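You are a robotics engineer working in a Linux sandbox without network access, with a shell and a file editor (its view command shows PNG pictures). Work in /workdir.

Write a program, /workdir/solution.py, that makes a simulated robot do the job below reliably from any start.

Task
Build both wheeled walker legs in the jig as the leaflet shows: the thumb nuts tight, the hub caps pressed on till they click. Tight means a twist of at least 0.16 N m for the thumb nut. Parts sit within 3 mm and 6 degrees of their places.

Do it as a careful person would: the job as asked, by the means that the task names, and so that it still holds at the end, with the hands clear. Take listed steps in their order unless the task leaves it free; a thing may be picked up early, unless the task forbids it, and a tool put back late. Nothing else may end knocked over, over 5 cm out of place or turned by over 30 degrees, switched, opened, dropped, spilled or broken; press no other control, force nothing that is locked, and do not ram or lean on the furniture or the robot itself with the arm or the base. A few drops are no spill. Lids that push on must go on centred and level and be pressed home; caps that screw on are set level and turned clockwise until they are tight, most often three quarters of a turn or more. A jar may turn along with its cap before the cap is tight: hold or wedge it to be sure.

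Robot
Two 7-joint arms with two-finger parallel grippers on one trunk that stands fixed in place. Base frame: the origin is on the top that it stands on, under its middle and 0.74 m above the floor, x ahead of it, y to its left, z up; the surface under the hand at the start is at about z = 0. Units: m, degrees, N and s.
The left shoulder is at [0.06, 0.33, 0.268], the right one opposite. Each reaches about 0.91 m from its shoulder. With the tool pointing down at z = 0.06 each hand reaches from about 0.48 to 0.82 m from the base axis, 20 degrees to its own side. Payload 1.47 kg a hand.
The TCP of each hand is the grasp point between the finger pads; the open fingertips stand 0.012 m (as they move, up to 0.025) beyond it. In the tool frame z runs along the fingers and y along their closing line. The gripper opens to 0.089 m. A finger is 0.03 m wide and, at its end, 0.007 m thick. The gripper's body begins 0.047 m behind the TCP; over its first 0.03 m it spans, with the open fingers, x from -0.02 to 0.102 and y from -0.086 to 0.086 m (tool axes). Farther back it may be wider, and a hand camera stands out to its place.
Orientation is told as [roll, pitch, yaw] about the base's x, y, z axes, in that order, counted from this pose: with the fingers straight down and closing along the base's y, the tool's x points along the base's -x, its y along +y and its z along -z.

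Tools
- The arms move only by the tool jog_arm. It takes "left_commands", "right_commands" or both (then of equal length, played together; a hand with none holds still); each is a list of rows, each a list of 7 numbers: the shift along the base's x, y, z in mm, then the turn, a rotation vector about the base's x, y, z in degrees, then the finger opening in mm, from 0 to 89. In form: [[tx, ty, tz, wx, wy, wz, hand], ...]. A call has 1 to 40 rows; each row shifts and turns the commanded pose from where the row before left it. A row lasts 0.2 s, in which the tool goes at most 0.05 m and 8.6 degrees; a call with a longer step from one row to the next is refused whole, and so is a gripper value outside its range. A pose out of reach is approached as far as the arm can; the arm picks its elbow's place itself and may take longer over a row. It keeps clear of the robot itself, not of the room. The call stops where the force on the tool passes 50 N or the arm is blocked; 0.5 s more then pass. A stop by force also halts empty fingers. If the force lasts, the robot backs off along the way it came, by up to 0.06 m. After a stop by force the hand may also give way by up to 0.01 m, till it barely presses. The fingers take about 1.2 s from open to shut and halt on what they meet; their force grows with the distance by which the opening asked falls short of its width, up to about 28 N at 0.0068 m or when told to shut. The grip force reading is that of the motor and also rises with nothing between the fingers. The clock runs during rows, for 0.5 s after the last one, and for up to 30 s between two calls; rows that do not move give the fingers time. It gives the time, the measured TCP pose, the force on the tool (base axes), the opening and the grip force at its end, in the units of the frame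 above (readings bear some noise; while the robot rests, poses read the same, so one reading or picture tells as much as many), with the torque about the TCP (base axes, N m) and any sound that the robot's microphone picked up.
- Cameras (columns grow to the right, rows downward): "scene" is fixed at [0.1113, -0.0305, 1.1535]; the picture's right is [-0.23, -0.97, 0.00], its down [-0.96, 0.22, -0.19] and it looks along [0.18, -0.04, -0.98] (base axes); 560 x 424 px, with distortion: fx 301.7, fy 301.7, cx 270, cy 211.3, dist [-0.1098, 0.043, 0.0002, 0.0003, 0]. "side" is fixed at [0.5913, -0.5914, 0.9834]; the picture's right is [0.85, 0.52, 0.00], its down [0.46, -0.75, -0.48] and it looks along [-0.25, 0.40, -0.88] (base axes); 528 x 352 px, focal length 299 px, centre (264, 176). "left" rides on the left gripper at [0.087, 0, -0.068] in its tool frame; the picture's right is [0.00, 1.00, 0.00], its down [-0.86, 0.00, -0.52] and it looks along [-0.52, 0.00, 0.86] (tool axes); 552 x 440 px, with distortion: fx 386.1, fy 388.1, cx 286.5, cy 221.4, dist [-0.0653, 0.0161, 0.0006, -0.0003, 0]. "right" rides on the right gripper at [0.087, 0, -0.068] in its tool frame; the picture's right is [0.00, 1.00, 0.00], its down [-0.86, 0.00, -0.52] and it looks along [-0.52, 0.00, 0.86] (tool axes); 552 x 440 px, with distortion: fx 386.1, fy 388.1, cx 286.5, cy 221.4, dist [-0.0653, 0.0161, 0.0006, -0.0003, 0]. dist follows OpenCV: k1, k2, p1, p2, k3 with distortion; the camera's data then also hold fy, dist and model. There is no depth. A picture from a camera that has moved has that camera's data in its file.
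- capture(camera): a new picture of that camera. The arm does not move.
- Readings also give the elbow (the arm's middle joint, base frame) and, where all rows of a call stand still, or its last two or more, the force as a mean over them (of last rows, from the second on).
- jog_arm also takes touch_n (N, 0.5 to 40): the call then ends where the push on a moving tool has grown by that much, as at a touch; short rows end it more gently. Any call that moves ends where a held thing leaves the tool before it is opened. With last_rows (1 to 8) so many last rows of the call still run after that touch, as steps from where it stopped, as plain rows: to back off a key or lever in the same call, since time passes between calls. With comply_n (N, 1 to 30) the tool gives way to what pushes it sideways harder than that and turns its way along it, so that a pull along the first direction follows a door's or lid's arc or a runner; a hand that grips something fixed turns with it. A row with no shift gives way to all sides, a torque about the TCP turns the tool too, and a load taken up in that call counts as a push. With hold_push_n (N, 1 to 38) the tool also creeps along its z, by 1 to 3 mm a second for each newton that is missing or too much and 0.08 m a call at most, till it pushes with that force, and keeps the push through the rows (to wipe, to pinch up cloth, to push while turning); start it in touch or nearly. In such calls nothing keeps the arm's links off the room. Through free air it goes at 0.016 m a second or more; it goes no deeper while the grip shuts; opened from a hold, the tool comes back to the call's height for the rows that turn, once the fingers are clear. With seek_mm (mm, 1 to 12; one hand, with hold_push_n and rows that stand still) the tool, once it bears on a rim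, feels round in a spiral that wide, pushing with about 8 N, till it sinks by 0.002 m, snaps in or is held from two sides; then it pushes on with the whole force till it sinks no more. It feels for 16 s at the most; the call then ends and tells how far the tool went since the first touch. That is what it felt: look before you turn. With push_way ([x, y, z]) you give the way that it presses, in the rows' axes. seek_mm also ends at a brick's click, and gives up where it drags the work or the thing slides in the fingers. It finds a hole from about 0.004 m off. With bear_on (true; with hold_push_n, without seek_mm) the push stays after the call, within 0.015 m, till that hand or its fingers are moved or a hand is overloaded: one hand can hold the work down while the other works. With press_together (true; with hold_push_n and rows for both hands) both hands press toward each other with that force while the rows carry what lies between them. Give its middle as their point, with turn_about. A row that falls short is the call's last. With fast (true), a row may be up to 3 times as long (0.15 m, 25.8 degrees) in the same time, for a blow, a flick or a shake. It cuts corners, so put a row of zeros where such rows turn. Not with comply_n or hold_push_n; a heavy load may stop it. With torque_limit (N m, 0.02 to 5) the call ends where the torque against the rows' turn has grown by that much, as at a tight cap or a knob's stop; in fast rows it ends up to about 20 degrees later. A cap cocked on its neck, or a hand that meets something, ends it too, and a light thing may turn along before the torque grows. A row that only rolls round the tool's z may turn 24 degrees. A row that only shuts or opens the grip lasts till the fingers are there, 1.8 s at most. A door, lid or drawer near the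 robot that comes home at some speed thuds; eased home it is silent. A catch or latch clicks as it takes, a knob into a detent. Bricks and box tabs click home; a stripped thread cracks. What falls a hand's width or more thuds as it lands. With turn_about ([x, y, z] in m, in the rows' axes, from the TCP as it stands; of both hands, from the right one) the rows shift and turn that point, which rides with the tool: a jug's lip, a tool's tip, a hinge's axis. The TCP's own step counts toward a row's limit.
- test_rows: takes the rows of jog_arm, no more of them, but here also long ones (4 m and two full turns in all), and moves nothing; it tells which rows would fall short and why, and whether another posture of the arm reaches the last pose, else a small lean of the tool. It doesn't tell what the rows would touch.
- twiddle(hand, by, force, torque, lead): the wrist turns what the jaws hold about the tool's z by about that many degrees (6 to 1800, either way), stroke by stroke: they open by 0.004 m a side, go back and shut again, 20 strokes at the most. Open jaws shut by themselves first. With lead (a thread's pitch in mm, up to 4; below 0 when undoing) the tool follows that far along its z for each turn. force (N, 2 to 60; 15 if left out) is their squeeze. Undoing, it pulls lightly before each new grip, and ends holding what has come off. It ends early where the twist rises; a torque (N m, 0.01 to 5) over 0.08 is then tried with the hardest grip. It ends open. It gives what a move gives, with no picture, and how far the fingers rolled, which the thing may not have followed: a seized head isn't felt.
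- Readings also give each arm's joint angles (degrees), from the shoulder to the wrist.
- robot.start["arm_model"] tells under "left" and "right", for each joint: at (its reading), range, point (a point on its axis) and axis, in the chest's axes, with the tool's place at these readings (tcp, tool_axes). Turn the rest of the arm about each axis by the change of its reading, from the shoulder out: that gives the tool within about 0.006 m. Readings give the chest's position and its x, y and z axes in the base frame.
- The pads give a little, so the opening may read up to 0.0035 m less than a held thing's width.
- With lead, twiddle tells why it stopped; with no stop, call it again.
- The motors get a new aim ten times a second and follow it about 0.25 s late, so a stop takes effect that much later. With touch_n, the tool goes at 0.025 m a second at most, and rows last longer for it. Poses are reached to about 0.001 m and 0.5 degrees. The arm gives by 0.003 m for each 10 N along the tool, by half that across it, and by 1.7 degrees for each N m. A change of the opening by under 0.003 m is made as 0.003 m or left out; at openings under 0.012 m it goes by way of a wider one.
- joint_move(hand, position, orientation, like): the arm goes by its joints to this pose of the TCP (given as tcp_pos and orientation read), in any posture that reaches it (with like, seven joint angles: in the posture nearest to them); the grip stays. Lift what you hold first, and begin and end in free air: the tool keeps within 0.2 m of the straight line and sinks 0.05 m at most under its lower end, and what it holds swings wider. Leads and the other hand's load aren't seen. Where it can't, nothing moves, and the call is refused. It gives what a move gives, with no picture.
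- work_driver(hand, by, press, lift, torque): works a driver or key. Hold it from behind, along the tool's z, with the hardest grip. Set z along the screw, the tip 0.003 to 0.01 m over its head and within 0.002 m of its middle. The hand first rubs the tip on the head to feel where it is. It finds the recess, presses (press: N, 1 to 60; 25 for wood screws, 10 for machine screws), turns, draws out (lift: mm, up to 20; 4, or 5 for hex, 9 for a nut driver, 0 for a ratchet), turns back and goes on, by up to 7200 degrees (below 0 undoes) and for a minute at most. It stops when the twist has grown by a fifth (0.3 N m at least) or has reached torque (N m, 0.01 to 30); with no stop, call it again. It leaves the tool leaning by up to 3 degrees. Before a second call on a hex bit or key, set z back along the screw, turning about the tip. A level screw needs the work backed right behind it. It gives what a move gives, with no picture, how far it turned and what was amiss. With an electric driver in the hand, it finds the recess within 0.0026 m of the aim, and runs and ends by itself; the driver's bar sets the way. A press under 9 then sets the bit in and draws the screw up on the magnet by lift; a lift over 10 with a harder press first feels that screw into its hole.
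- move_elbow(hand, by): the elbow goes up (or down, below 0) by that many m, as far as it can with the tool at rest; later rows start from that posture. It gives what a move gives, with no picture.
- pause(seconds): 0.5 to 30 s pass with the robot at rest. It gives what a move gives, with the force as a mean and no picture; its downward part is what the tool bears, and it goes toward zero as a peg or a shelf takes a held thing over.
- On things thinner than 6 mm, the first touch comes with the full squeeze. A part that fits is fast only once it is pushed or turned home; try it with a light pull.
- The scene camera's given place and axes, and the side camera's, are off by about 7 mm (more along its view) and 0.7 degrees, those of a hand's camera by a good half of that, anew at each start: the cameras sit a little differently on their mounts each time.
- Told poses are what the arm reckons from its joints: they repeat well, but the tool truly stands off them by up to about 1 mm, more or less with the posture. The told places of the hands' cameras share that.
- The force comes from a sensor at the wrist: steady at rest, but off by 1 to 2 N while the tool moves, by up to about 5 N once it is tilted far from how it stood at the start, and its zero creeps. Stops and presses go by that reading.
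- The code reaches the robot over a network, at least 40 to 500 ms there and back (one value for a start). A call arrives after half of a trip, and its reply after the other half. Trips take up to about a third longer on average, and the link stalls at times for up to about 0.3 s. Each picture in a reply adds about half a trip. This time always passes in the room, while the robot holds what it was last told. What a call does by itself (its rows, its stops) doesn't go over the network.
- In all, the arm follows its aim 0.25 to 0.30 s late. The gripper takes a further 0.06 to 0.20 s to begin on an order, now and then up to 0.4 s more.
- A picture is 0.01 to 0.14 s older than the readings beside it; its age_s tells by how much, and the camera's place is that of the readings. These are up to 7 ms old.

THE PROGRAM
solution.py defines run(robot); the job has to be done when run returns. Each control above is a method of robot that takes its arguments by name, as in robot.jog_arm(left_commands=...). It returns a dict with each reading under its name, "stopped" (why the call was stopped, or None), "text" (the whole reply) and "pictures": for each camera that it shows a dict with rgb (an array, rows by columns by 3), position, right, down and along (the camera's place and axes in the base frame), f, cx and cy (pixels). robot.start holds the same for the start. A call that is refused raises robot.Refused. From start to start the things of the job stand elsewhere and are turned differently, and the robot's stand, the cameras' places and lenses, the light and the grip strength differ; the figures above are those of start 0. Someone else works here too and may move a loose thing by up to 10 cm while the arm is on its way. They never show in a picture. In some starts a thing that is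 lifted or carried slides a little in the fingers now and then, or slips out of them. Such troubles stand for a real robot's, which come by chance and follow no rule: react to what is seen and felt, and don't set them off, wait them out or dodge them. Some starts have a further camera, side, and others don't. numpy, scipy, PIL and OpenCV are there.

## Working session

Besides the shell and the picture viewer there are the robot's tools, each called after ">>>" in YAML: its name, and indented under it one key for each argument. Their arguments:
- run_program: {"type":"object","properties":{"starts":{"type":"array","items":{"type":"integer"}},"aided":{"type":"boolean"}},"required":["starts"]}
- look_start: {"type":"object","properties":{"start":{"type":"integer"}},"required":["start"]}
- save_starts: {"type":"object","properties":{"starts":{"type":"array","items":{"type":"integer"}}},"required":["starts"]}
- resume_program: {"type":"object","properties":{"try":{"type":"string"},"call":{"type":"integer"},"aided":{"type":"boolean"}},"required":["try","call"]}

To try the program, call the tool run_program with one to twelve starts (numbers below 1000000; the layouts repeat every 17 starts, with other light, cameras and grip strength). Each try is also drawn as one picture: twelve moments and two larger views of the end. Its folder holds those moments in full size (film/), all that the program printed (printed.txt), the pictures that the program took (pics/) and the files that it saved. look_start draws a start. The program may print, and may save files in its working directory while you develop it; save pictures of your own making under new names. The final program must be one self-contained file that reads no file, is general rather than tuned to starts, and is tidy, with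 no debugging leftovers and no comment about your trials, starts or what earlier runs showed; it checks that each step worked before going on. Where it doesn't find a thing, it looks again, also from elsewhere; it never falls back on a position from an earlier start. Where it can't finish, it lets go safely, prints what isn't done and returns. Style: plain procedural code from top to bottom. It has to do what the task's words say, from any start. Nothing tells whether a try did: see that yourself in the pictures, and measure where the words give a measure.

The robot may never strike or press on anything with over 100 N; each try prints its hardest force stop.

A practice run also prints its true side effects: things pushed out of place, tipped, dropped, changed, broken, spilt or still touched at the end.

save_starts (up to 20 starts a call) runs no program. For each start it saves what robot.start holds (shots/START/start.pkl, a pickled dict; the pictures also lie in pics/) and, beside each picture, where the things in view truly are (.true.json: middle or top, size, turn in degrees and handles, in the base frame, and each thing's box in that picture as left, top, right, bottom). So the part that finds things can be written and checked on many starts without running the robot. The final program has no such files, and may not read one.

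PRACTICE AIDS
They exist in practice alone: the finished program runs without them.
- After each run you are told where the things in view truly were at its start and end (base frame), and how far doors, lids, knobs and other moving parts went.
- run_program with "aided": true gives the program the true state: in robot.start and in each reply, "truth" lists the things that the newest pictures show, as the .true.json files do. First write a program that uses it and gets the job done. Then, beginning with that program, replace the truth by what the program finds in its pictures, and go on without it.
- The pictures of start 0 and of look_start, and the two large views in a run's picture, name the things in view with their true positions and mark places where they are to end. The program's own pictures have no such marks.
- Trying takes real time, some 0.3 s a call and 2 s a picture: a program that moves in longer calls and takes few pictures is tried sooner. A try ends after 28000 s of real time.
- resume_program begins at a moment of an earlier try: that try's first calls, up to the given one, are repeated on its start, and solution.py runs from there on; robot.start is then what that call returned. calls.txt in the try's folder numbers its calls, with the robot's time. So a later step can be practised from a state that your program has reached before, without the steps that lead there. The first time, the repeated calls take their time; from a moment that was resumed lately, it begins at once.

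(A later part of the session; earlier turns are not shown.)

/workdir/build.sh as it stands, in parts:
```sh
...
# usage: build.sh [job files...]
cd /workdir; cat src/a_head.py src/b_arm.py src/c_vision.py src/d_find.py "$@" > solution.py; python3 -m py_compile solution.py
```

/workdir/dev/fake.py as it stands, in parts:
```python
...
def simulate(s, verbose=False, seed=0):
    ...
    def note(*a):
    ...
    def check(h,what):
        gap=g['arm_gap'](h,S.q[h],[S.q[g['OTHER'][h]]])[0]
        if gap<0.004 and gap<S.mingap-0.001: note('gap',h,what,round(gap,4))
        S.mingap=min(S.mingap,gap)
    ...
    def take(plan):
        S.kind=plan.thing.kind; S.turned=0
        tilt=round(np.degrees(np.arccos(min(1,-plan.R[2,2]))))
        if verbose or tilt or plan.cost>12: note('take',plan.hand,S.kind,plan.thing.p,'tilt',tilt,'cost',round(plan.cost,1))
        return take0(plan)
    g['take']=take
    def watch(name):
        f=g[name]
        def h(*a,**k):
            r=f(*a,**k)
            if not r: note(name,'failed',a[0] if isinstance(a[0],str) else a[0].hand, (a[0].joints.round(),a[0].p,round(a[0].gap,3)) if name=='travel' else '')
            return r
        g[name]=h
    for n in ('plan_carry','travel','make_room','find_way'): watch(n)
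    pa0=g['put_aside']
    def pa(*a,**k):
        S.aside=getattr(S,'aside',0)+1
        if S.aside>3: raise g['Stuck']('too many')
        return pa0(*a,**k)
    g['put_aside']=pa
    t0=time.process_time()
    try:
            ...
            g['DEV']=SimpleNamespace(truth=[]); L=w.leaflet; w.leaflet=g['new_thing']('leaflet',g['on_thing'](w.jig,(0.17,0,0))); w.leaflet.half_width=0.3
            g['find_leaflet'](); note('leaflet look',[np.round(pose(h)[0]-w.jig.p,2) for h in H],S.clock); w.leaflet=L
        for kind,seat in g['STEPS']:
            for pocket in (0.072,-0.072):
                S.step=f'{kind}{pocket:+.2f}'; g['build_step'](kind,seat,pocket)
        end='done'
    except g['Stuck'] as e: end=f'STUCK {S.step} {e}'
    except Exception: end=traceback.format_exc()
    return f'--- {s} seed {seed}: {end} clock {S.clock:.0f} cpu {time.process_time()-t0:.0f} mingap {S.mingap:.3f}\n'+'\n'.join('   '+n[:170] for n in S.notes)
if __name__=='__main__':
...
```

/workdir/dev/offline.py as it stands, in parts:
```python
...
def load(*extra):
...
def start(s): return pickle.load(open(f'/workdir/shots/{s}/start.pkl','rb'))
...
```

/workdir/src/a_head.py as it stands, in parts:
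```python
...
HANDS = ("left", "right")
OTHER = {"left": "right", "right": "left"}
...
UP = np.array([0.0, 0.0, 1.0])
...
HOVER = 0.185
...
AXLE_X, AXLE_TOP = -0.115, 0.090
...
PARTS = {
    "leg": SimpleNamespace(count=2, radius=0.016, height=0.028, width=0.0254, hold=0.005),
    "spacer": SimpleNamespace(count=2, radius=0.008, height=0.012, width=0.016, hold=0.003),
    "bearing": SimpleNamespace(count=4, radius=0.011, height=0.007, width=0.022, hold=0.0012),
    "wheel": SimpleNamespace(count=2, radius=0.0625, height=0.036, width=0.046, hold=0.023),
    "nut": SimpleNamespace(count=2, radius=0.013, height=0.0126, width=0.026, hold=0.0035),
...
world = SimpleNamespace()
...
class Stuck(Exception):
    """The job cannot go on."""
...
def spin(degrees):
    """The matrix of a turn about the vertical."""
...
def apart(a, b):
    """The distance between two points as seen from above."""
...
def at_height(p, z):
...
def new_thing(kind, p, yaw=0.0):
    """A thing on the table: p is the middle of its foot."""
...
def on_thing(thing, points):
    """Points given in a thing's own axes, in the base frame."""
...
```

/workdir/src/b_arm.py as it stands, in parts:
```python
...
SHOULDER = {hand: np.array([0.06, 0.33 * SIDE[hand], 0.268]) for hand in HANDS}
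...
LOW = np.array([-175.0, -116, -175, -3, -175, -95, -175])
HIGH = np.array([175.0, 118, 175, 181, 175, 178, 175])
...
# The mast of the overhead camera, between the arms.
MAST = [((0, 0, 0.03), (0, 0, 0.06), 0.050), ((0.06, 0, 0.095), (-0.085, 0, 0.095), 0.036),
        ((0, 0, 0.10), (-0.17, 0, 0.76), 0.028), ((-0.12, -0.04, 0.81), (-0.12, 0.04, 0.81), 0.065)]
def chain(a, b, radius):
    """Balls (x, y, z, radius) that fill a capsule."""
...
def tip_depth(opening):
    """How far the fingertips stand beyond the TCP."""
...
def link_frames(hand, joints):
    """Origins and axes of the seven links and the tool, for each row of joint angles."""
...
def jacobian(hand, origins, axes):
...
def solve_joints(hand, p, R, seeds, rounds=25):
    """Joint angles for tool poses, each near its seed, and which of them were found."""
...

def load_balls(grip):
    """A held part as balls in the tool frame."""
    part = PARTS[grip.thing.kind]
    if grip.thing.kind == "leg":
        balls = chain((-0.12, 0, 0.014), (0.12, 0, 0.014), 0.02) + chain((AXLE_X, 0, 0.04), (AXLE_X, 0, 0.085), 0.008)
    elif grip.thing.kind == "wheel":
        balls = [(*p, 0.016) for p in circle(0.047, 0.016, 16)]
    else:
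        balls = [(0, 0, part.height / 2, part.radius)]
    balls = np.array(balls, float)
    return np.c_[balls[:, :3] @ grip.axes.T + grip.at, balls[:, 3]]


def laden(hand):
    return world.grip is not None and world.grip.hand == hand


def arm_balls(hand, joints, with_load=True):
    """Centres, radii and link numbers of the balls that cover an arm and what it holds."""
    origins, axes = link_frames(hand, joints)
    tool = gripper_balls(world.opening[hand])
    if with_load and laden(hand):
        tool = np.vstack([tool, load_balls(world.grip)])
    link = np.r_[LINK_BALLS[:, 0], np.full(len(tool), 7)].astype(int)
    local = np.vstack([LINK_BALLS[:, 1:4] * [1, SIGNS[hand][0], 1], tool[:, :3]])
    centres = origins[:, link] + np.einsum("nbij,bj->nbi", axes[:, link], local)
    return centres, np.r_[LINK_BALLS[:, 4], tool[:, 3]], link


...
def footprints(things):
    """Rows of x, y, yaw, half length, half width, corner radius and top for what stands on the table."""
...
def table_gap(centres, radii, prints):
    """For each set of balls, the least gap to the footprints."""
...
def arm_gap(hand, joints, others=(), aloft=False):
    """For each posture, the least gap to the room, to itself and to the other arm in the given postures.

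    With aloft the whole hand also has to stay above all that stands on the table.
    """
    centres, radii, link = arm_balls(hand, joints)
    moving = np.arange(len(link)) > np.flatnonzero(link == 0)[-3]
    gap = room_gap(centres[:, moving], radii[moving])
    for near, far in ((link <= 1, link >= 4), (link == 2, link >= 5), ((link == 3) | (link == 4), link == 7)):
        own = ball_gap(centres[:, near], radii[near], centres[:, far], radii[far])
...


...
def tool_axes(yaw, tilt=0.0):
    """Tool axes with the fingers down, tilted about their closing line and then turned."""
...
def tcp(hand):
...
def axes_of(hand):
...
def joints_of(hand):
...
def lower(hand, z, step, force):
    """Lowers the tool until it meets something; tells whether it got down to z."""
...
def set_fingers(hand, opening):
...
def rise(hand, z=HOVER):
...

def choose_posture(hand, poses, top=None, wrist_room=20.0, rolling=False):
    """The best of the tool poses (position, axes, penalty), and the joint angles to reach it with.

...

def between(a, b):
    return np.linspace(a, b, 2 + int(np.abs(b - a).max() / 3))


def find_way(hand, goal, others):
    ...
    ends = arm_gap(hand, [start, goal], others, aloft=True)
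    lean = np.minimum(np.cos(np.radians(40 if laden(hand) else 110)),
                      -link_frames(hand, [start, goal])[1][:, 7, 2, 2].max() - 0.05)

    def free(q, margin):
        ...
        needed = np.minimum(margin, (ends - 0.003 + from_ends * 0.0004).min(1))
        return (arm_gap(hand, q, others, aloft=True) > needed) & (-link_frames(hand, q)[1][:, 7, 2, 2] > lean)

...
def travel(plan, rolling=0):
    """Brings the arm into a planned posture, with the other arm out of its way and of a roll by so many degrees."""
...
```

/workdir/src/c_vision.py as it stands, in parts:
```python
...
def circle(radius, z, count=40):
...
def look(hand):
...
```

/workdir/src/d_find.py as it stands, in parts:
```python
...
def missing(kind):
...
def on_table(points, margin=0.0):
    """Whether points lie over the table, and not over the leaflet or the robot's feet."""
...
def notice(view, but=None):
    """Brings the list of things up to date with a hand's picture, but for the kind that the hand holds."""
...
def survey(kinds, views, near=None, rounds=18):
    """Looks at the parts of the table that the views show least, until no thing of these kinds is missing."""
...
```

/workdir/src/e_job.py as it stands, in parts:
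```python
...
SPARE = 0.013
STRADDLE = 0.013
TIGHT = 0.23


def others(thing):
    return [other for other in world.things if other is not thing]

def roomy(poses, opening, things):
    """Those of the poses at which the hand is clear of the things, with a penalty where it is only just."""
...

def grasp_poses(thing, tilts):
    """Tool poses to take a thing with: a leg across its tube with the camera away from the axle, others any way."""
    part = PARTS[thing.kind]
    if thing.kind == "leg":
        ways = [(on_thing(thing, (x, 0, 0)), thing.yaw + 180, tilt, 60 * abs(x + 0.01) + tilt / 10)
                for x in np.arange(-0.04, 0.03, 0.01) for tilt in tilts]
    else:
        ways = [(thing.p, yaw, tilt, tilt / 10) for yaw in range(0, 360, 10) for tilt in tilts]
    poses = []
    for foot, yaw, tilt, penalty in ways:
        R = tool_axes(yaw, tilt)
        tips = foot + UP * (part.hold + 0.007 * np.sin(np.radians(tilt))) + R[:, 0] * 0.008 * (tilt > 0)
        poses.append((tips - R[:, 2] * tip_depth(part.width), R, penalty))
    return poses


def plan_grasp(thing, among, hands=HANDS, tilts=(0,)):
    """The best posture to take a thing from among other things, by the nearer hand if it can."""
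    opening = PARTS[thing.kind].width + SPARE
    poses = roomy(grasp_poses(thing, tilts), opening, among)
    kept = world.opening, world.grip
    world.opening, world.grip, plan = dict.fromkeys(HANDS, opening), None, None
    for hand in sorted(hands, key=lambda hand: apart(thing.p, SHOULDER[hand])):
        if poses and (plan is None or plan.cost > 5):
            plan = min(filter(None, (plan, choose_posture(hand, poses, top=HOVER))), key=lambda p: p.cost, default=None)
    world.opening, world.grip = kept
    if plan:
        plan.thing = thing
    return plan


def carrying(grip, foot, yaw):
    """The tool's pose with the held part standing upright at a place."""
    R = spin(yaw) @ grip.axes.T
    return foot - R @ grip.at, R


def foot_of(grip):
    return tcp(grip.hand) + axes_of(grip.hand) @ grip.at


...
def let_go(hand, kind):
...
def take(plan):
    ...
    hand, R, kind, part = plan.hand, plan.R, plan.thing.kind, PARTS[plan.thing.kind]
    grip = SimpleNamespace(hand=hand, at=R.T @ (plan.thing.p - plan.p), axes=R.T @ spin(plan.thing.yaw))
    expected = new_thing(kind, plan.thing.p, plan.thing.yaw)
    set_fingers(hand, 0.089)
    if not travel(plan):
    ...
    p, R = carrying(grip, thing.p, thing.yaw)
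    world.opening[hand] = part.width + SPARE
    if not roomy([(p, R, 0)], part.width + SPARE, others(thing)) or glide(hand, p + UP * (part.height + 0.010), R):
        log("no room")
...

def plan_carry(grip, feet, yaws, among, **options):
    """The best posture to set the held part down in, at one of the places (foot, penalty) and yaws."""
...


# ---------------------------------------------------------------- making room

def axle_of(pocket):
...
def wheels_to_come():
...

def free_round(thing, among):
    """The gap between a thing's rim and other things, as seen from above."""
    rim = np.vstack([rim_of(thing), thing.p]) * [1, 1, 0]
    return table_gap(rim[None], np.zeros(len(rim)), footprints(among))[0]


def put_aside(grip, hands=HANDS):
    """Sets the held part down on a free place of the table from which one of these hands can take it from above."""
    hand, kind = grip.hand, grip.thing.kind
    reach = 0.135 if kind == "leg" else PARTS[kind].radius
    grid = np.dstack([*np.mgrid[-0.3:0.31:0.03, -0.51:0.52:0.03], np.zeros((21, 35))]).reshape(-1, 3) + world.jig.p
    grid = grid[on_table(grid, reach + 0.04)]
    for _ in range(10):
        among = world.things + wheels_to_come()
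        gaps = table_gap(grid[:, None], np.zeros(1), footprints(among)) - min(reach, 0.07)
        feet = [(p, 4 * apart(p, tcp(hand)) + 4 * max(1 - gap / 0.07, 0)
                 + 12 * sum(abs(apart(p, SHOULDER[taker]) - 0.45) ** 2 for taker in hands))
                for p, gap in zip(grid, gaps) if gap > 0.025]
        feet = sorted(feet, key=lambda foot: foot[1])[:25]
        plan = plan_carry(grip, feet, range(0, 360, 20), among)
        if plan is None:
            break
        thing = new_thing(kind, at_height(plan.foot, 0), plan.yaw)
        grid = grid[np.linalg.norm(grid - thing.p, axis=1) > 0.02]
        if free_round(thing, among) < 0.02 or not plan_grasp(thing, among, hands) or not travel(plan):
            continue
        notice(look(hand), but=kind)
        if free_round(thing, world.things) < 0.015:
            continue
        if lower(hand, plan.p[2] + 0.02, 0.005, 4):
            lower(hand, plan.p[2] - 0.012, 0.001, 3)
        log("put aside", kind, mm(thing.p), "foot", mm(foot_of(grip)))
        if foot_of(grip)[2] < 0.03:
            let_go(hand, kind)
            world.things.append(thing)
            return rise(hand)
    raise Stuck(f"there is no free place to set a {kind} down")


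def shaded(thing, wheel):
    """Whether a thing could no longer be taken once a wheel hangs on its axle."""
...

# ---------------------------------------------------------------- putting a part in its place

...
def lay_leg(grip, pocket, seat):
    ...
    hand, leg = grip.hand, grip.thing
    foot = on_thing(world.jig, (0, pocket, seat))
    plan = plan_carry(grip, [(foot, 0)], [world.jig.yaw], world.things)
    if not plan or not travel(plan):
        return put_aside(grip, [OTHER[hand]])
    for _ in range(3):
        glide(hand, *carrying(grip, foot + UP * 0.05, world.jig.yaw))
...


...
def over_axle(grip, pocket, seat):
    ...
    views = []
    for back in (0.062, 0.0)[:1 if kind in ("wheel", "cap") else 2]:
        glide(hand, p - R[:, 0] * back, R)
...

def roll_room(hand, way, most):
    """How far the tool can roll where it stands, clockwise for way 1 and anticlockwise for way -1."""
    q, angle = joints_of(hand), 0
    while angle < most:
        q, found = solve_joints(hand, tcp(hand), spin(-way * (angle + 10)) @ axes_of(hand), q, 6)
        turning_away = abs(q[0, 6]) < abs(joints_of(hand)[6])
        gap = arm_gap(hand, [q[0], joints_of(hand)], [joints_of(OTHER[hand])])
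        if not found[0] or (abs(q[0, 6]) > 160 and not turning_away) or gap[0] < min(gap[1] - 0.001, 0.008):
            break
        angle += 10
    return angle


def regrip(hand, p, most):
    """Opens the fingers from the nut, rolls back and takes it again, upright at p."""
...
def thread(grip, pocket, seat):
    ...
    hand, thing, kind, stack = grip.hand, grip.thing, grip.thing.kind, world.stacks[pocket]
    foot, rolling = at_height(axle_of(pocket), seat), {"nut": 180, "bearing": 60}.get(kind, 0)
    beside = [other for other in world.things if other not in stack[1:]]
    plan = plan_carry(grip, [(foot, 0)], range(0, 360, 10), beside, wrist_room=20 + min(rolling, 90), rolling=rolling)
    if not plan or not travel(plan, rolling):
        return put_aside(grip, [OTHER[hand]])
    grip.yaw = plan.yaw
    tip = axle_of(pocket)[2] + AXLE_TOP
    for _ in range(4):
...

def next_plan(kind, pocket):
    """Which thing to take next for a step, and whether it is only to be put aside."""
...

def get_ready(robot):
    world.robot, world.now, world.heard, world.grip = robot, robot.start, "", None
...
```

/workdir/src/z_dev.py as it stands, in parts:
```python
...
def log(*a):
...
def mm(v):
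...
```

View /workdir/pics/m0.png

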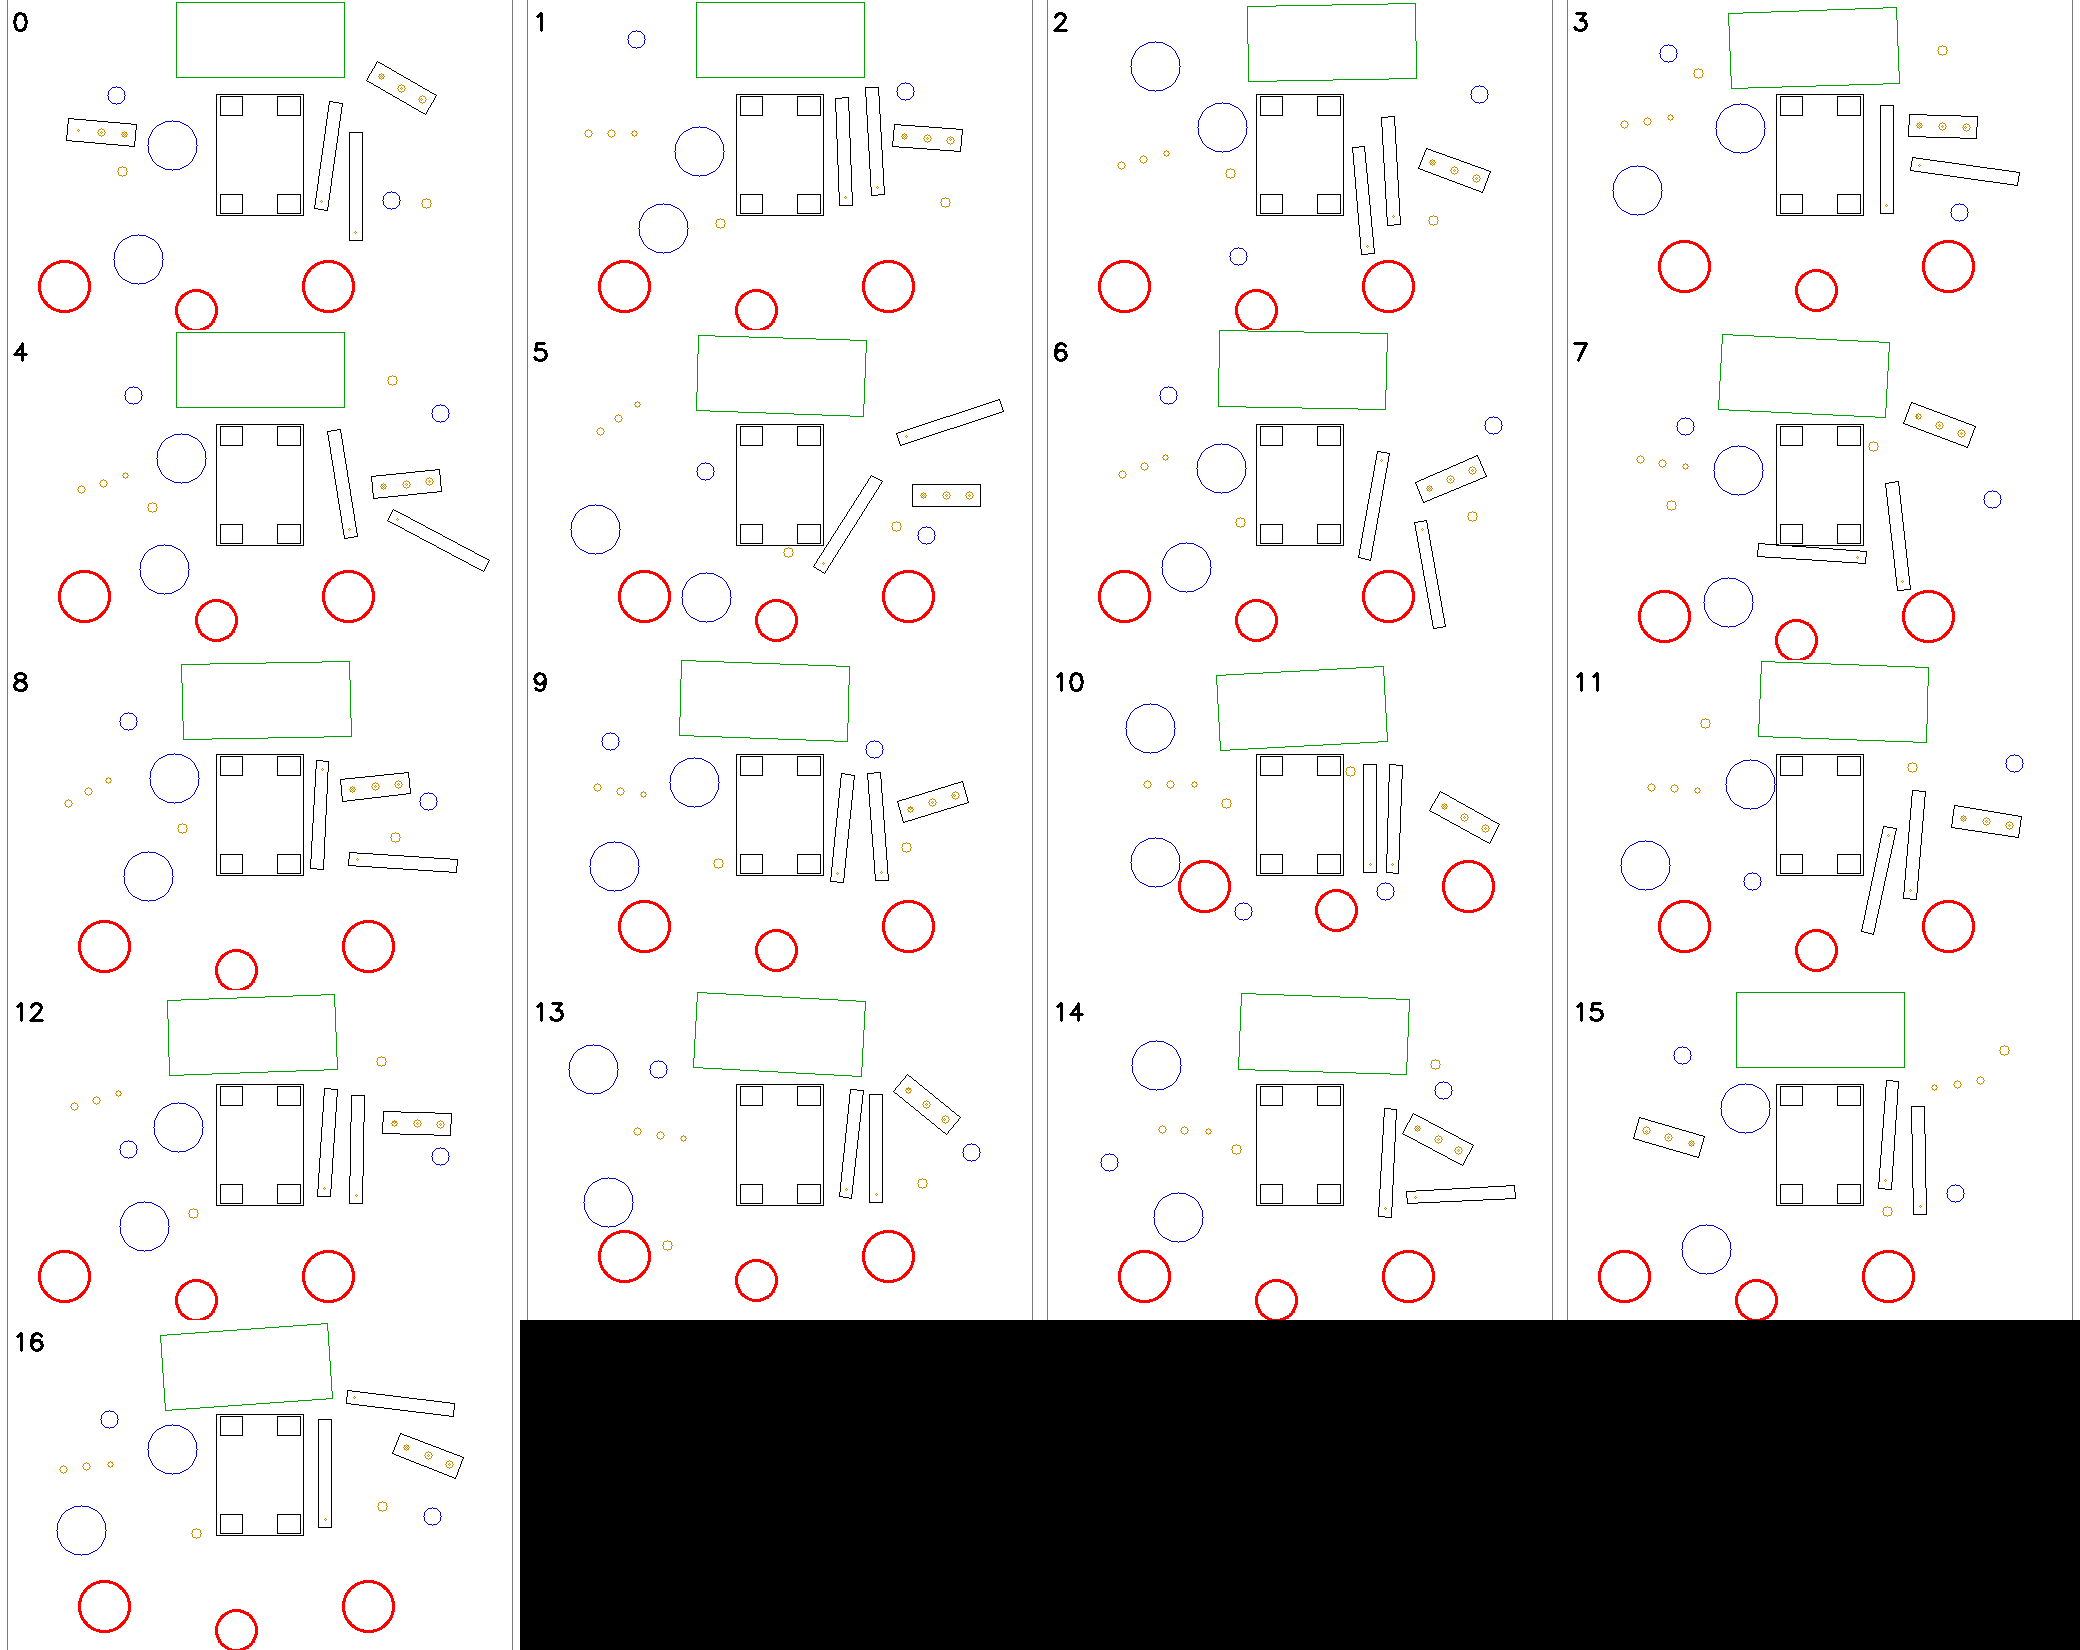

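```bash
cd /workdir && cp -r src src_old_2320 && python3 - <<'E'
s=open('src/b_arm.py').read()
def rep(a,b,cnt=1):
    global s
    assert s.count(a)>=1, a
    s=s.replace(a,b) if cnt==0 else s.replace(a,b,cnt)
rep("""MAST = [((0, 0, 0.03), (0, 0, 0.06), 0.050), ((0.06, 0, 0.095), (-0.085, 0, 0.095), 0.036),""",
    """MAST = [((0, 0, 0.02), (0, 0, 0.05), 0.050), ((0.055, 0, 0.097), (-0.085, 0, 0.097), 0.029),""")
a=s.index('def load_balls(grip):'); b=s.index('def laden(hand):')
s=s[:a]+'''def part_balls(kind):
    """A part as balls in its own axes."""
    if kind == "leg":
        return np.array(chain((-0.12, 0, 0.014), (0.12, 0, 0.014), 0.018)
                        + chain((AXLE_X, 0, 0.04), (AXLE_X, 0, 0.085), 0.008))
    if kind == "wheel":
        return np.array([(*p, 0.016) for p in circle(0.0465, 0.016, 16)] + [(0, 0, 0.02, 0.02)])
    return np.array([(0, 0, PARTS[kind].height / 2, PARTS[kind].radius)])


'''+s[b:]
rep("""        tool = np.vstack([tool, load_balls(world.grip)])
""","""        load = part_balls(world.grip.thing.kind)
        tool = np.vstack([tool, np.c_[load[:, :3] @ world.grip.axes.T + world.grip.at, load[:, 3]]])
""")
rep("""    With aloft the whole hand also has to stay above all that stands on the table.
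    \"\"\"
    centres, radii, link = arm_balls(hand, joints)""","""    With aloft its load counts too, and the whole hand has to stay above all that stands on the table.
    \"\"\"
    centres, radii, link = arm_balls(hand, joints, with_load=aloft)""")
a=s.index('def choose_posture('); b=s.index('def between(a, b):')
s=s[:a]+'''def slack_of(joints, wrist_room=16):
    """For each posture, how far it is from the joints' limits; the last joint needs more room."""
    return (np.minimum(joints - LOW, HIGH - joints) - np.eye(7)[6] * wrist_room).min(1)


def choose_posture(hand, poses, top=None, rolling=0, backing=0.0):
    """The best of the tool poses (position, axes, penalty), and the joint angles to reach it with.

    With top, the arm is to come straight down on the pose from that height, and the angles are those up there.
    The tool is to have room to roll by so many degrees either way, and to back away from its camera by so much.
    """
    places, turns, penalties = (np.array(column) for column in zip(*poses))
    now, rng = joints_of(hand), world.rng
    pick = rng.integers(len(poses), size=420)
    seeds = rng.uniform(LOW, HIGH, (len(pick), 7))
    seeds[:300] = now + rng.normal(size=(300, 7)) * [35, 20, 35, 20, 35, 20, 100]
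    seeds[150:300, 4] += 180 * rng.integers(2, size=150)
    best = None
    for spread in (14.0, 6.0, 0.0):
        q, found = solve_joints(hand, places[pick], turns[pick], seeds)
        q, pick = q[found], pick[found]
        if not len(q):
            break
        passed, smooth = [q], np.ones(len(q), bool)
        lift = UP * np.maximum((top or 0) - places[pick, 2:], 0)
        back = -backing * turns[pick, :, 0]
        for shift in [0.3 * lift] + [0.4 * lift + back] * (backing > 0) + [0.65 * lift, lift] if top else ():
            q, found = solve_joints(hand, places[pick] + shift, turns[pick], q, 6)
            smooth &= found & (np.abs(q - passed[-1]).max(1) < 35)
            passed.append(q)
        rolled = [passed[0] + np.eye(7)[6] * angle for angle in (-45, 45) if rolling]
        gap = np.min([arm_gap(hand, posture) for posture in passed + rolled], 0)
        slack = np.min([slack_of(posture, 16 + min(rolling, 90)) for posture in passed], 0)
        ease = np.min([np.linalg.svd(jacobian(hand, *link_frames(hand, posture)), compute_uv=False)[:, -1]
                       for posture in passed], 0)
        cost = (penalties[pick] + (np.abs(q - now) * [1, 1, 1, 0.5, 0.7, 0.5, 0.2]).sum(1) / 150
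                + 8 * np.clip(1 - gap / 0.055, 0, None) ** 2 + 3 * np.clip(1 - slack / 20, 0, None) ** 2
                + 4 * np.clip(1 - ease / 0.09, 0, None) ** 2 + 3 * (q[:, 5] < 0))
        fits = smooth & (gap > 0.012) & (slack > 4) & (ease > 0.02) & (arm_gap(hand, q, aloft=True) > 0.006)
        order = np.argsort(cost + 50 * ~fits)[:12]
        if fits[order[0]] and (best is None or cost[order[0]] < best.cost):
            k = order[0]
            best = SimpleNamespace(hand=hand, cost=cost[k], joints=q[k], p=places[pick[k]], R=turns[pick[k]])
        parents = rng.choice(order, 110)
        seeds = q[parents] + rng.normal(size=(110, 7)) * spread
        pick = np.where(rng.random(110) < 0.3, rng.integers(len(poses), size=110), pick[parents])
    return best


'''+s[b:]
rep("""    lean = np.minimum(np.cos(np.radians(40 if laden(hand) else 110)),
                      -link_frames(hand, [start, goal])[1][:, 7, 2, 2].max() - 0.05)
""","""    lean = 110 if not laden(hand) else 40 if start[5] * goal[5] > 0 and abs(start[4] - goal[4]) < 150 else 90
    upright = min(np.cos(np.radians(lean)), -link_frames(hand, [start, goal])[1][:, 7, 2, 2].max() - 0.05)
""")
rep("[:, 7, 2, 2] > lean)","[:, 7, 2, 2] > upright)")
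open('src/b_arm.py','w').write(s)

s=open('src/e_job.py').read()
a=s.index('def grasp_poses('); b=s.index('def carrying(')
s=s[:a]+'''def grasp_poses(thing, tilts):
    """Tool poses to take a thing with: a leg across its tube with the camera away from the axle, others any way."""
    part = PARTS[thing.kind]
    if thing.kind == "leg":
        ways = [(on_thing(thing, (x, 0, 0)), thing.yaw + 180, tilt, 60 * abs(x + 0.01) + tilt / 10)
                for x in np.arange(-0.06, 0.045, 0.01) for tilt in tilts]
    else:
        ways = [(thing.p, yaw, tilt, tilt / 10) for yaw in range(0, 360, 10) for tilt in tilts]
    poses = []
    for foot, yaw, tilt, penalty in ways:
        R = tool_axes(yaw, tilt)
        tips = foot + UP * (part.hold + 0.007 * np.sin(np.radians(tilt))) + R[:, 0] * 0.008 * (tilt > 0)
        poses.append((tips - R[:, 2] * tip_depth(part.width), R, penalty))
    return poses


def grip_on(thing, hand, p, R):
    """Where a thing lies in the tool frame when it is taken at a pose."""
    return SimpleNamespace(hand=hand, thing=thing, at=R.T @ (thing.p - p), axes=R.T @ spin(thing.yaw))


def plan_holding(grip, opening, poses, **options):
    """The best posture for one of the poses, as if the hand had this grip."""
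    kept = world.opening, world.grip
    world.opening, world.grip = {**world.opening, grip.hand: opening}, grip
    plan = choose_posture(grip.hand, poses, top=HOVER, **options) if poses else None
    world.opening, world.grip = kept
    return plan


def plan_grasp(thing, among, hand, tilts=(0,)):
    """The best posture for a hand to take a thing from among others, with the fingers closer in where it is tight."""
    if apart(thing.p, SHOULDER[hand]) < 0.72:
        for spare in (SPARE, 0.008, 0.0045):
            opening = PARTS[thing.kind].width + spare
            poses = roomy(grasp_poses(thing, tilts), opening, among)
            plan = poses and plan_holding(grip_on(thing, hand, *poses[len(poses) // 2][:2]), opening, poses)
            if plan:
                plan.thing, plan.opening, plan.cost = thing, opening, plan.cost + 400 * (SPARE - spare)
                return plan
    return None


def within_reach(thing, among, hands=HANDS):
    return any(plan_grasp(thing, among, hand) for hand in sorted(hands, key=lambda h: apart(thing.p, SHOULDER[h])))


'''+s[b:]
rep("""    grip = SimpleNamespace(hand=hand, at=R.T @ (plan.thing.p - plan.p), axes=R.T @ spin(plan.thing.yaw))
    expected = new_thing(kind, plan.thing.p, plan.thing.yaw)
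""","""    grip, expected = grip_on(plan.thing, hand, plan.p, R), new_thing(kind, plan.thing.p, plan.thing.yaw)
""")
rep("""    world.opening[hand] = part.width + SPARE
    if not roomy([(p, R, 0)], part.width + SPARE, others(thing)) or glide""","""    world.opening[hand] = plan.opening
    if not roomy([(p, R, 0)], plan.opening - 0.002, others(thing)) or glide""")
a=s.index('def plan_carry('); b=s.index('# ---------------------------------------------------------------- making room')
s=s[:a]+'''def plan_carry(grip, places, among, **options):
    """The best posture to set the held part down in, at one of the places (foot, yaw, penalty)."""
    opening = PARTS[grip.thing.kind].width + SPARE
    poses = roomy([(*carrying(grip, foot, yaw), penalty) for foot, yaw, penalty in places], opening, among)
    plan = plan_holding(grip, opening, poses, **options)
    if plan:
        plan.foot, plan.yaw = plan.p + plan.R @ grip.at, np.degrees(np.arctan2(*(plan.R @ grip.axes)[1::-1, 0]))
    return plan


def plan_fitting(grip, pocket, seat):
    """The best posture to bring the held part to its seat in."""
    kind = grip.thing.kind
    if kind == "leg":
        return plan_carry(grip, [(on_thing(world.jig, (0, pocket, seat)), world.jig.yaw, 0)], others(grip.thing))
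    beside = [other for other in others(grip.thing) if other not in world.stacks[pocket][1:]]
    return plan_carry(grip, [(at_height(axle_of(pocket), seat), yaw, 0) for yaw in range(0, 360, 10)], beside,
                      rolling=ROLLING.get(kind, 0), backing=BACKING)


'''+s[b:]
rep("TIGHT = 0.23\n","TIGHT = 0.23\nBACKING = 0.062\nROLLING = {\"nut\": 180, \"bearing\": 60}\nTILTS = (20, 30, 40, 50)\n")
a=s.index('def free_round('); b=s.index('# ---------------------------------------------------------------- putting a part in its place')
s=s[:a]+'''def free_round(thing, among):
    """The gap between a thing and other things as seen from above; none if it is not well on the table."""
    balls = part_balls(thing.kind)
    centres = on_thing(thing, balls[:, :3]) * [1, 1, 0]
    return table_gap(centres[None], balls[:, 3], footprints(among))[0] * on_table(centres, 0.055).all()


def put_aside(grip, hands=HANDS):
    """Sets the held part down on a free place of the table from which one of these hands can take it from above."""
    hand, kind = grip.hand, grip.thing.kind
    grid = np.dstack([*np.mgrid[-0.3:0.31:0.03, -0.51:0.52:0.03], np.zeros((21, 35))]).reshape(-1, 3) + world.jig.p
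    grid = grid[on_table(grid, 0.055)]
    for _ in range(10):
        among, places = world.things + wheels_to_come(), []
        for p in grid:
            penalty = 4 * apart(p, tcp(hand)) + 16 * sum((apart(p, SHOULDER[h]) - 0.45) ** 2 for h in {hand, *hands})
            for yaws in np.arange(0, 360, 20).reshape(18 if kind == "leg" else 1, -1):
                gap = free_round(new_thing(kind, p, yaws[0]), among)
                places += [(p, yaw, penalty + 4 * max(1 - gap / 0.07, 0)) for yaw in yaws if gap > 0.02]
        plan = plan_carry(grip, sorted(places, key=lambda place: place[2])[:450], among)
        if plan is None:
            break
        thing = new_thing(kind, at_height(plan.foot, 0), plan.yaw)
        grid = grid[np.linalg.norm(grid - thing.p, axis=1) > 0.05]
        if not within_reach(thing, among, hands) or not travel(plan):
            continue
        notice(look(hand), but=kind)
        if free_round(thing, world.things) < 0.015:
            continue
        if lower(hand, plan.p[2] + 0.02, 0.005, 4):
            lower(hand, plan.p[2] - 0.012, 0.001, 3)
        log("put aside", kind, mm(thing.p), "foot", mm(foot_of(grip)))
        if foot_of(grip)[2] < 0.03:
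            let_go(hand, kind)
            world.things.append(thing)
            return rise(hand)
    raise Stuck(f"there is no free place to set a {kind} down")


def shaded(thing, wheel):
    """Whether a thing could no longer be taken once a wheel hangs on its axle."""
    if apart(thing.p, wheel.p) > 0.2:
        return False
    among = [other for other in others(thing) if other.built or other.kind != "wheel"]
    return (apart(thing.p, wheel.p) < PARTS["wheel"].radius + PARTS[thing.kind].radius + 0.005
            or not within_reach(thing, among + [wheel]))


'''+s[b:]
rep("""    foot = on_thing(world.jig, (0, pocket, seat))
    plan = plan_carry(grip, [(foot, 0)], [world.jig.yaw], world.things)
    if not plan or not travel(plan):
        return put_aside(grip, [OTHER[hand]])
""","""    foot = on_thing(world.jig, (0, pocket, seat))
""")
rep("for back in (0.062, 0.0)","for back in (BACKING, 0.0)")
rep("""    foot, rolling = at_height(axle_of(pocket), seat), {"nut": 180, "bearing": 60}.get(kind, 0)
    beside = [other for other in world.things if other not in stack[1:]]
    plan = plan_carry(grip, [(foot, 0)], range(0, 360, 10), beside, wrist_room=20 + min(rolling, 90), rolling=rolling)
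    if not plan or not travel(plan, rolling):
        return put_aside(grip, [OTHER[hand]])
    grip.yaw = plan.yaw
""","")
a=s.index('def roll_room('); b=s.index('def regrip(')
s=s[:a]+'''def roll_room(hand, way, most):
    """How far the tool can roll where it stands, clockwise for way 1 and anticlockwise for way -1."""
    path = [joints_of(hand)]
    for angle in range(10, most + 1, 10):
        q, found = solve_joints(hand, tcp(hand), spin(-way * angle) @ axes_of(hand), path[-1], 6)
        if not found[0]:
            break
        path.append(q[0])
    gap, slack = arm_gap(hand, path, [joints_of(OTHER[hand])]), slack_of(np.array(path), 6)
    free = (gap > min(gap[0] - 0.001, 0.008)) & (slack > min(slack[0] - 1, 10))
    return 10 * (int(np.cumprod(free).sum()) - 1)


'''+s[b:]
a=s.index('def next_plan('); b=s.index('def get_ready(')
s=s[:a]+'''def cheapest(plans):
    return min(filter(None, plans), key=lambda plan: plan.cost, default=None)


def next_plan(kind, seat, pocket):
    """Which thing to take next for a step; if it is only to be put aside, also the hands that are to fit it later."""
    if not loose(kind):
        survey([kind], [], near=world.lost_at.get(kind))
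    if not loose(kind):
        raise Stuck(f"a {kind} cannot be found")
    if kind == "wheel":
        wheel = wheels_to_come()[list(world.stacks).index(pocket)]
        for thing in world.things:
            if not thing.built and thing.kind not in ("board", "wheel") and shaded(thing, wheel):
                for tilts in ((0,), TILTS):
                    plan = cheapest(plan_grasp(thing, others(thing), hand, tilts) for hand in HANDS)
                    if plan:
                        return plan, HANDS
    sample = loose(kind)[0]
    pose = min(grasp_poses(sample, (0,)), key=lambda pose: pose[2])[:2]
    fitting = {hand: plan_fitting(grip_on(sample, hand, *pose), pocket, seat) for hand in HANDS}
    able = [hand for hand in HANDS if fitting[hand]]
    if not able:
        raise Stuck(f"neither hand can bring a {kind} to its place")
    for tilts in ((0,), TILTS):
        plans = list(filter(None, (plan_grasp(thing, others(thing), hand, tilts)
                                   for thing in loose(kind) for hand in HANDS)))
        for plan in plans:
            plan.cost += 8 * apart(plan.thing.p, axle_of(pocket)) + (fitting[plan.hand].cost if plan.hand in able else 40)
        if plans:
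            plan = cheapest(plans)
            return plan, able if tilts == TILTS or plan.hand not in able else None
    raise Stuck(f"no {kind} is within reach")


def bring(grip, pocket, seat):
    """Carries the held part to the jig and fits it; tells whether it is in its place."""
    for _ in range(3):
        plan = plan_fitting(grip, pocket, seat)
        if plan and travel(plan, ROLLING.get(grip.thing.kind, 0)):
            grip.yaw = plan.yaw
            return (lay_leg if grip.thing.kind == "leg" else thread)(grip, pocket, seat)
    return put_aside(grip)


def build_step(kind, seat, pocket):
    """Fits one part, and tries again where it was moved, slipped or did not go home."""
    for _ in range(10):
        plan, takers = next_plan(kind, seat, pocket)
        hand = plan.hand
        try:
            if take(plan):
                grip = world.grip
                if takers:
                    put_aside(grip, takers)
                elif bring(grip, pocket, seat) or (missing(kind) > 0 and not log("NOT IN PLACE")):
                    grip.thing.built = True
                    world.stacks[pocket].append(grip.thing)
                    world.things.append(grip.thing)
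                    return
        except Dropped:
            world.lost_at[plan.thing.kind] = at_height(tcp(hand), 0)
            log("DROPPED", mm(tcp(hand)))
            let_go(hand, plan.thing.kind)
            rise(hand)
            set_fingers(hand, 0.089)
            view = look(hand)
            notice(view)
            survey([plan.thing.kind], [view], near=world.lost_at[plan.thing.kind], rounds=4)
        rise(hand)
    raise Stuck(f"a {kind} could not be fitted")


'''+s[b:]
open('src/e_job.py','w').write(s)
s=open('src/d_find.py').read()
open('src/d_find.py','w').write(s)
s=open('dev/fake.py').read()
rep("(a[0].joints.round(),a[0].p,round(a[0].gap,3))","(a[0].joints.round(),a[0].p)")
rep("for n in ('plan_carry','travel','make_room','find_way')","for n in ('travel','make_room','find_way')")
rep("gap=g['arm_gap'](h,S.q[h],[S.q[g['OTHER'][h]]])[0]","gap=g['arm_gap'](h,S.q[h],[S.q[g['OTHER'][h]]],aloft=what=='joint')[0]")
rep("if verbose or tilt or plan.cost>12: note('take',plan.hand,S.kind,plan.thing.p,'tilt',tilt,'cost',round(plan.cost,1))",
    "S.flips=getattr(S,'flips',0)+int(plan.joints[5]<0)\n        if verbose or tilt or plan.cost>16 or plan.opening<g['PARTS'][S.kind].width+0.012: note('take',plan.hand,S.kind,plan.thing.p,'tilt',tilt,'cost',round(plan.cost,1),'opening',plan.opening)")
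rep("mingap {S.mingap:.3f}","mingap {S.mingap:.3f} flips {S.flips}")
open('dev/fake.py','w').write(s)
E
grep -h '"name"' shots/1/pics/000_scene.true.json | sort | uniq -c | head -20; python3 -c "
import json;print([t['name'] for t in json.load(open('/workdir/shots/1/pics/000_scene.true.json'))['things']])"; cd dev && time python3 fake.py
```

```text
      1 {"time_s": 0.0, "things": [{"name": "walker leg", "centre": [0.397, -0.22, 0.045], "size": [0.032, 0.27, 0.09], "yaw": -88.0, "tilt": 0, "foot_top_z": [0.0, 0.09], "box": [327, 172, 351, 246]}, {"name": "spacer", "centre": [0.443, 0.304, 0.026], "size": [0.016, 0.015, 0.012], "yaw": -90.0, "tilt": 0, "foot_top_z": [0.02, 0.032], "box": [179, 190, 185, 196]}, {"name": "ball bearing", "centre": [0.444, 0.362, 0.024], "size": [0.022, 0.022, 0.007], "yaw": -90.0, "tilt": 0, "foot_top_z": [0.02, 0.027], "box": [162, 191, 168, 197]}, {"name": "walker wheel", "centre": [0.206, 0.231, 0.018], "size": [0.125, 0.125, 0.036], "yaw": -154.0, "tilt": 0, "foot_top_z": [0.0, 0.036], "box": [173, 242, 216, 283]}, {"name": "ball bearing", "centre": [0.444, 0.42, 0.024], "size": [0.022, 0.022, 0.007], "yaw": -90.0, "tilt": 0, "foot_top_z": [0.02, 0.027], "box": [146, 190, 152, 197]}, {"name": "walker leg", "centre": [0.423, -0.298, 0.045], "size": [0.032, 0.27, 0.09], "yaw": -87.0, "tilt": 0, "foot_top_z": [0.0, 0.09], "box": [347, 167, 376, 238]}, {"name": "spacer", "centre": [0.435, -0.371, 0.026], "size": [0.016, 0.015, 0.012], "yaw": -94.0, "tilt": 0, "foot_top_z": [0.02, 0.032], "box": [378, 192, 384, 198]}, {"name": "ball bearing", "centre": [0.431, -0.429, 0.024], "size": [0.022, 0.022, 0.007], "yaw": -94.0, "tilt": 0, "foot_top_z": [0.02, 0.027], "box": [394, 194, 401, 200]}, {"name": "walker wheel", "centre": [0.398, 0.141, 0.018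], "size": [0.125, 0.125, 0.036], "yaw": -117.0, "tilt": 0, "foot_top_z": [0.0, 0.036], "box": [210, 190, 248, 224]}, {"name": "ball bearing", "centre": [0.426, -0.487, 0.024], "size": [0.022, 0.022, 0.007], "yaw": -94.0, "tilt": 0, "foot_top_z": [0.02, 0.027], "box": [411, 195, 418, 201]}, {"name": "thumb nut", "centre": [0.217, 0.089, 0.006], "size": [0.026, 0.026, 0.012], "yaw": 112.0, "tilt": 0, "foot_top_z": [0.0, 0.013], "box": [237, 254, 246, 264]}, {"name": "hub cap", "centre": [0.677, 0.299, 0.013], "size": [0.046, 0.046, 0.026], "yaw": 150.0, "tilt": 0, "foot_top_z": [0.0, 0.026], "box": [188, 139, 201, 153]}, {"name": "thumb nut", "centre": [0.271, -0.474, 0.006], "size": [0.026, 0.026, 0.012], "yaw": -174.0, "tilt": 0, "foot_top_z": [0.0, 0.013]}, {"name": "hub cap", "centre": [0.548, -0.374, 0.013], "size": [0.046, 0.046, 0.026], "yaw": -5.0, "tilt": 0, "foot_top_z": [0.0, 0.026], "box": [367, 165, 382, 179]}, {"name": "walker leaflet", "centre": [0.679, -0.06, 0.133], "size": [0.42, 0.193, 0.265], "yaw": -90.0, "tilt": 0, "foot_top_z": [0.0, 0.265], "box": [224, 77, 356, 167]}, {"name": "right parts board", "centre": [0.431, -0.429, 0.013], "size": [0.17, 0.055, 0.026], "yaw": -94.0, "tilt": 0, "foot_top_z": [0.0, 0.026], "box": [371, 190, 422, 209]}]}
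['walker leg', 'spacer', 'ball bearing', 'walker wheel', 'ball bearing', 'walker leg', 'spacer', 'ball bearing', 'walker wheel', 'ball bearing', 'thumb nut', 'hub cap', 'thumb nut', 'hub cap', 'walker leaflet', 'right parts board']
--- 0 seed 0: Traceback (most recent call last):
  File "/workdir/dev/fake.py", line 94, in simulate
    S.step=f'{kind}{pocket:+.2f}'; g['build_step'](kind,seat,pocket)
                                   ~~~~~~~~~~~~~~~^^^^^^^^^^^^^^^^^^
  File "sol", line 1541, in build_step
  File "sol", line 1500, in next_plan
  File "sol", line 1030, in survey
  File "sol", line 1030, in <genexpr>
  File "sol", line 789, in in_plain_view
AttributeError: 'types.SimpleNamespace' object has no attribute 'p'
 clock 396 cpu 12 mingap 0.031 flips 0

--- 1 seed 0: done clock 740 cpu 20 mingap 0.031 flips 0
   nut+0.07 screw right room 300 time 90 twist 0.24
   nut-0.07 screw right room 350 time 88 twist 0.24
--- 2 seed 0: done clock 752 cpu 21 mingap 0.007 flips 0
   nut+0.07 screw left room 310 time 87 twist 0.24
   nut-0.07 screw right room 300 time 89 twist 0.25
--- 3 seed 0: done clock 762 cpu 22 mingap 0.029 flips 1
   nut+0.07 screw left room 330 time 86 twist 0.26
   nut-0.07 screw right room 350 time 91 twist 0.25
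--- 4 seed 0: done clock 759 cpu 22 mingap 0.007 flips 0
   nut+0.07 screw left room 310 time 87 twist 0.24
   nut-0.07 screw right room 280 time 93 twist 0.26
--- 5 seed 0: done clock 798 cpu 23 mingap 0.023 flips 1
   wheel+0.07 put aside nut [399.0, -220.0, 0.0] foot [399.0, -220.0, -12.0]
   nut+0.07 screw right room 310 time 90 twist 0.25
   nut-0.07 screw left room 310 time 89 twist 0.24
--- 6 seed 0: done clock 804 cpu 23 mingap 0.006 flips 1
   wheel+0.07 put aside nut [429.0, 220.0, 0.0] foot [429.0, 220.0, -12.0]
   nut+0.07 screw left room 310 time 90 twist 0.24
   nut-0.07 screw right room 280 time 90 twist 0.24
--- 7 seed 0: done clock 785 cpu 23 mingap 0.009 flips 0
   leg-0.07 take right leg [ 0.217 -0.04   0.   ] tilt 0 cost 13.1 opening 0.0299
   nut+0.07 screw left room 180 time 113 twist 0.23
   nut-0.07 screw right room 340 time 91 twist 0.25
--- 8 seed 0: done clock 736 cpu 21 mingap 0.031 flips 0
   nut+0.07 screw right room 310 time 87 twist 0.23
   nut-0.07 screw right room 350 time 86 twist 0.26
--- 9 seed 0: done clock 801 cpu 22 mingap 0.031 flips 1
   wheel+0.07 put aside nut [279.0, 200.0, 0.0] foot [279.0, 200.0, -12.0]
   nut+0.07 screw right room 310 time 90 twist 0.25
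   nut-0.07 screw left room 300 time 90 twist 0.24
--- 10 seed 0: STUCK bearing-0.07 neither hand can bring a bearing to its place clock 225 cpu 8 mingap 0.013 flips 0

--- 11 seed 0: done clock 760 cpu 23 mingap 0.031 flips 1
   nut+0.07 screw left room 340 time 91 twist 0.25
   nut-0.07 screw right room 340 time 86 twist 0.26
--- 12 seed 0: done clock 761 cpu 20 mingap 0.006 flips 0
   nut+0.07 screw right room 340 time 88 twist 0.25
   nut-0.07 screw right room 290 time 93 twist 0.26
--- 13 seed 0: done clock 802 cpu 26 mingap 0.031 flips 1
   nut+0.07 screw right room 330 time 89 twist 0.23
   nut-0.07 take left nut [0.087 0.221 0.   ] tilt 50 cost 10.9 opening 0.039
   nut-0.07 put aside nut [279.0, 150.0, 0.0] foot [279.0, 150.0, -12.0]
   nut-0.07 screw right room 360 time 86 twist 0.24
--- 14 seed 0: done clock 776 cpu 22 mingap 0.008 flips 0
   nut+0.07 screw left room 180 time 110 twist 0.26
   nut-0.07 screw right room 350 time 88 twist 0.24
--- 15 seed 0: done clock 773 cpu 20 mingap 0.007 flips 0
   nut+0.07 screw left room 320 time 91 twist 0.25
   nut-0.07 screw right room 290 time 96 twist 0.25
--- 16 seed 0: done clock 757 cpu 19 mingap 0.031 flips 1
   nut+0.07 screw right room 310 time 89 twist 0.24
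   nut-0.07 screw right room 340 time 86 twist 0.26
real	2m56.780s
user	5m46.407s
sys	0m1.444s
```

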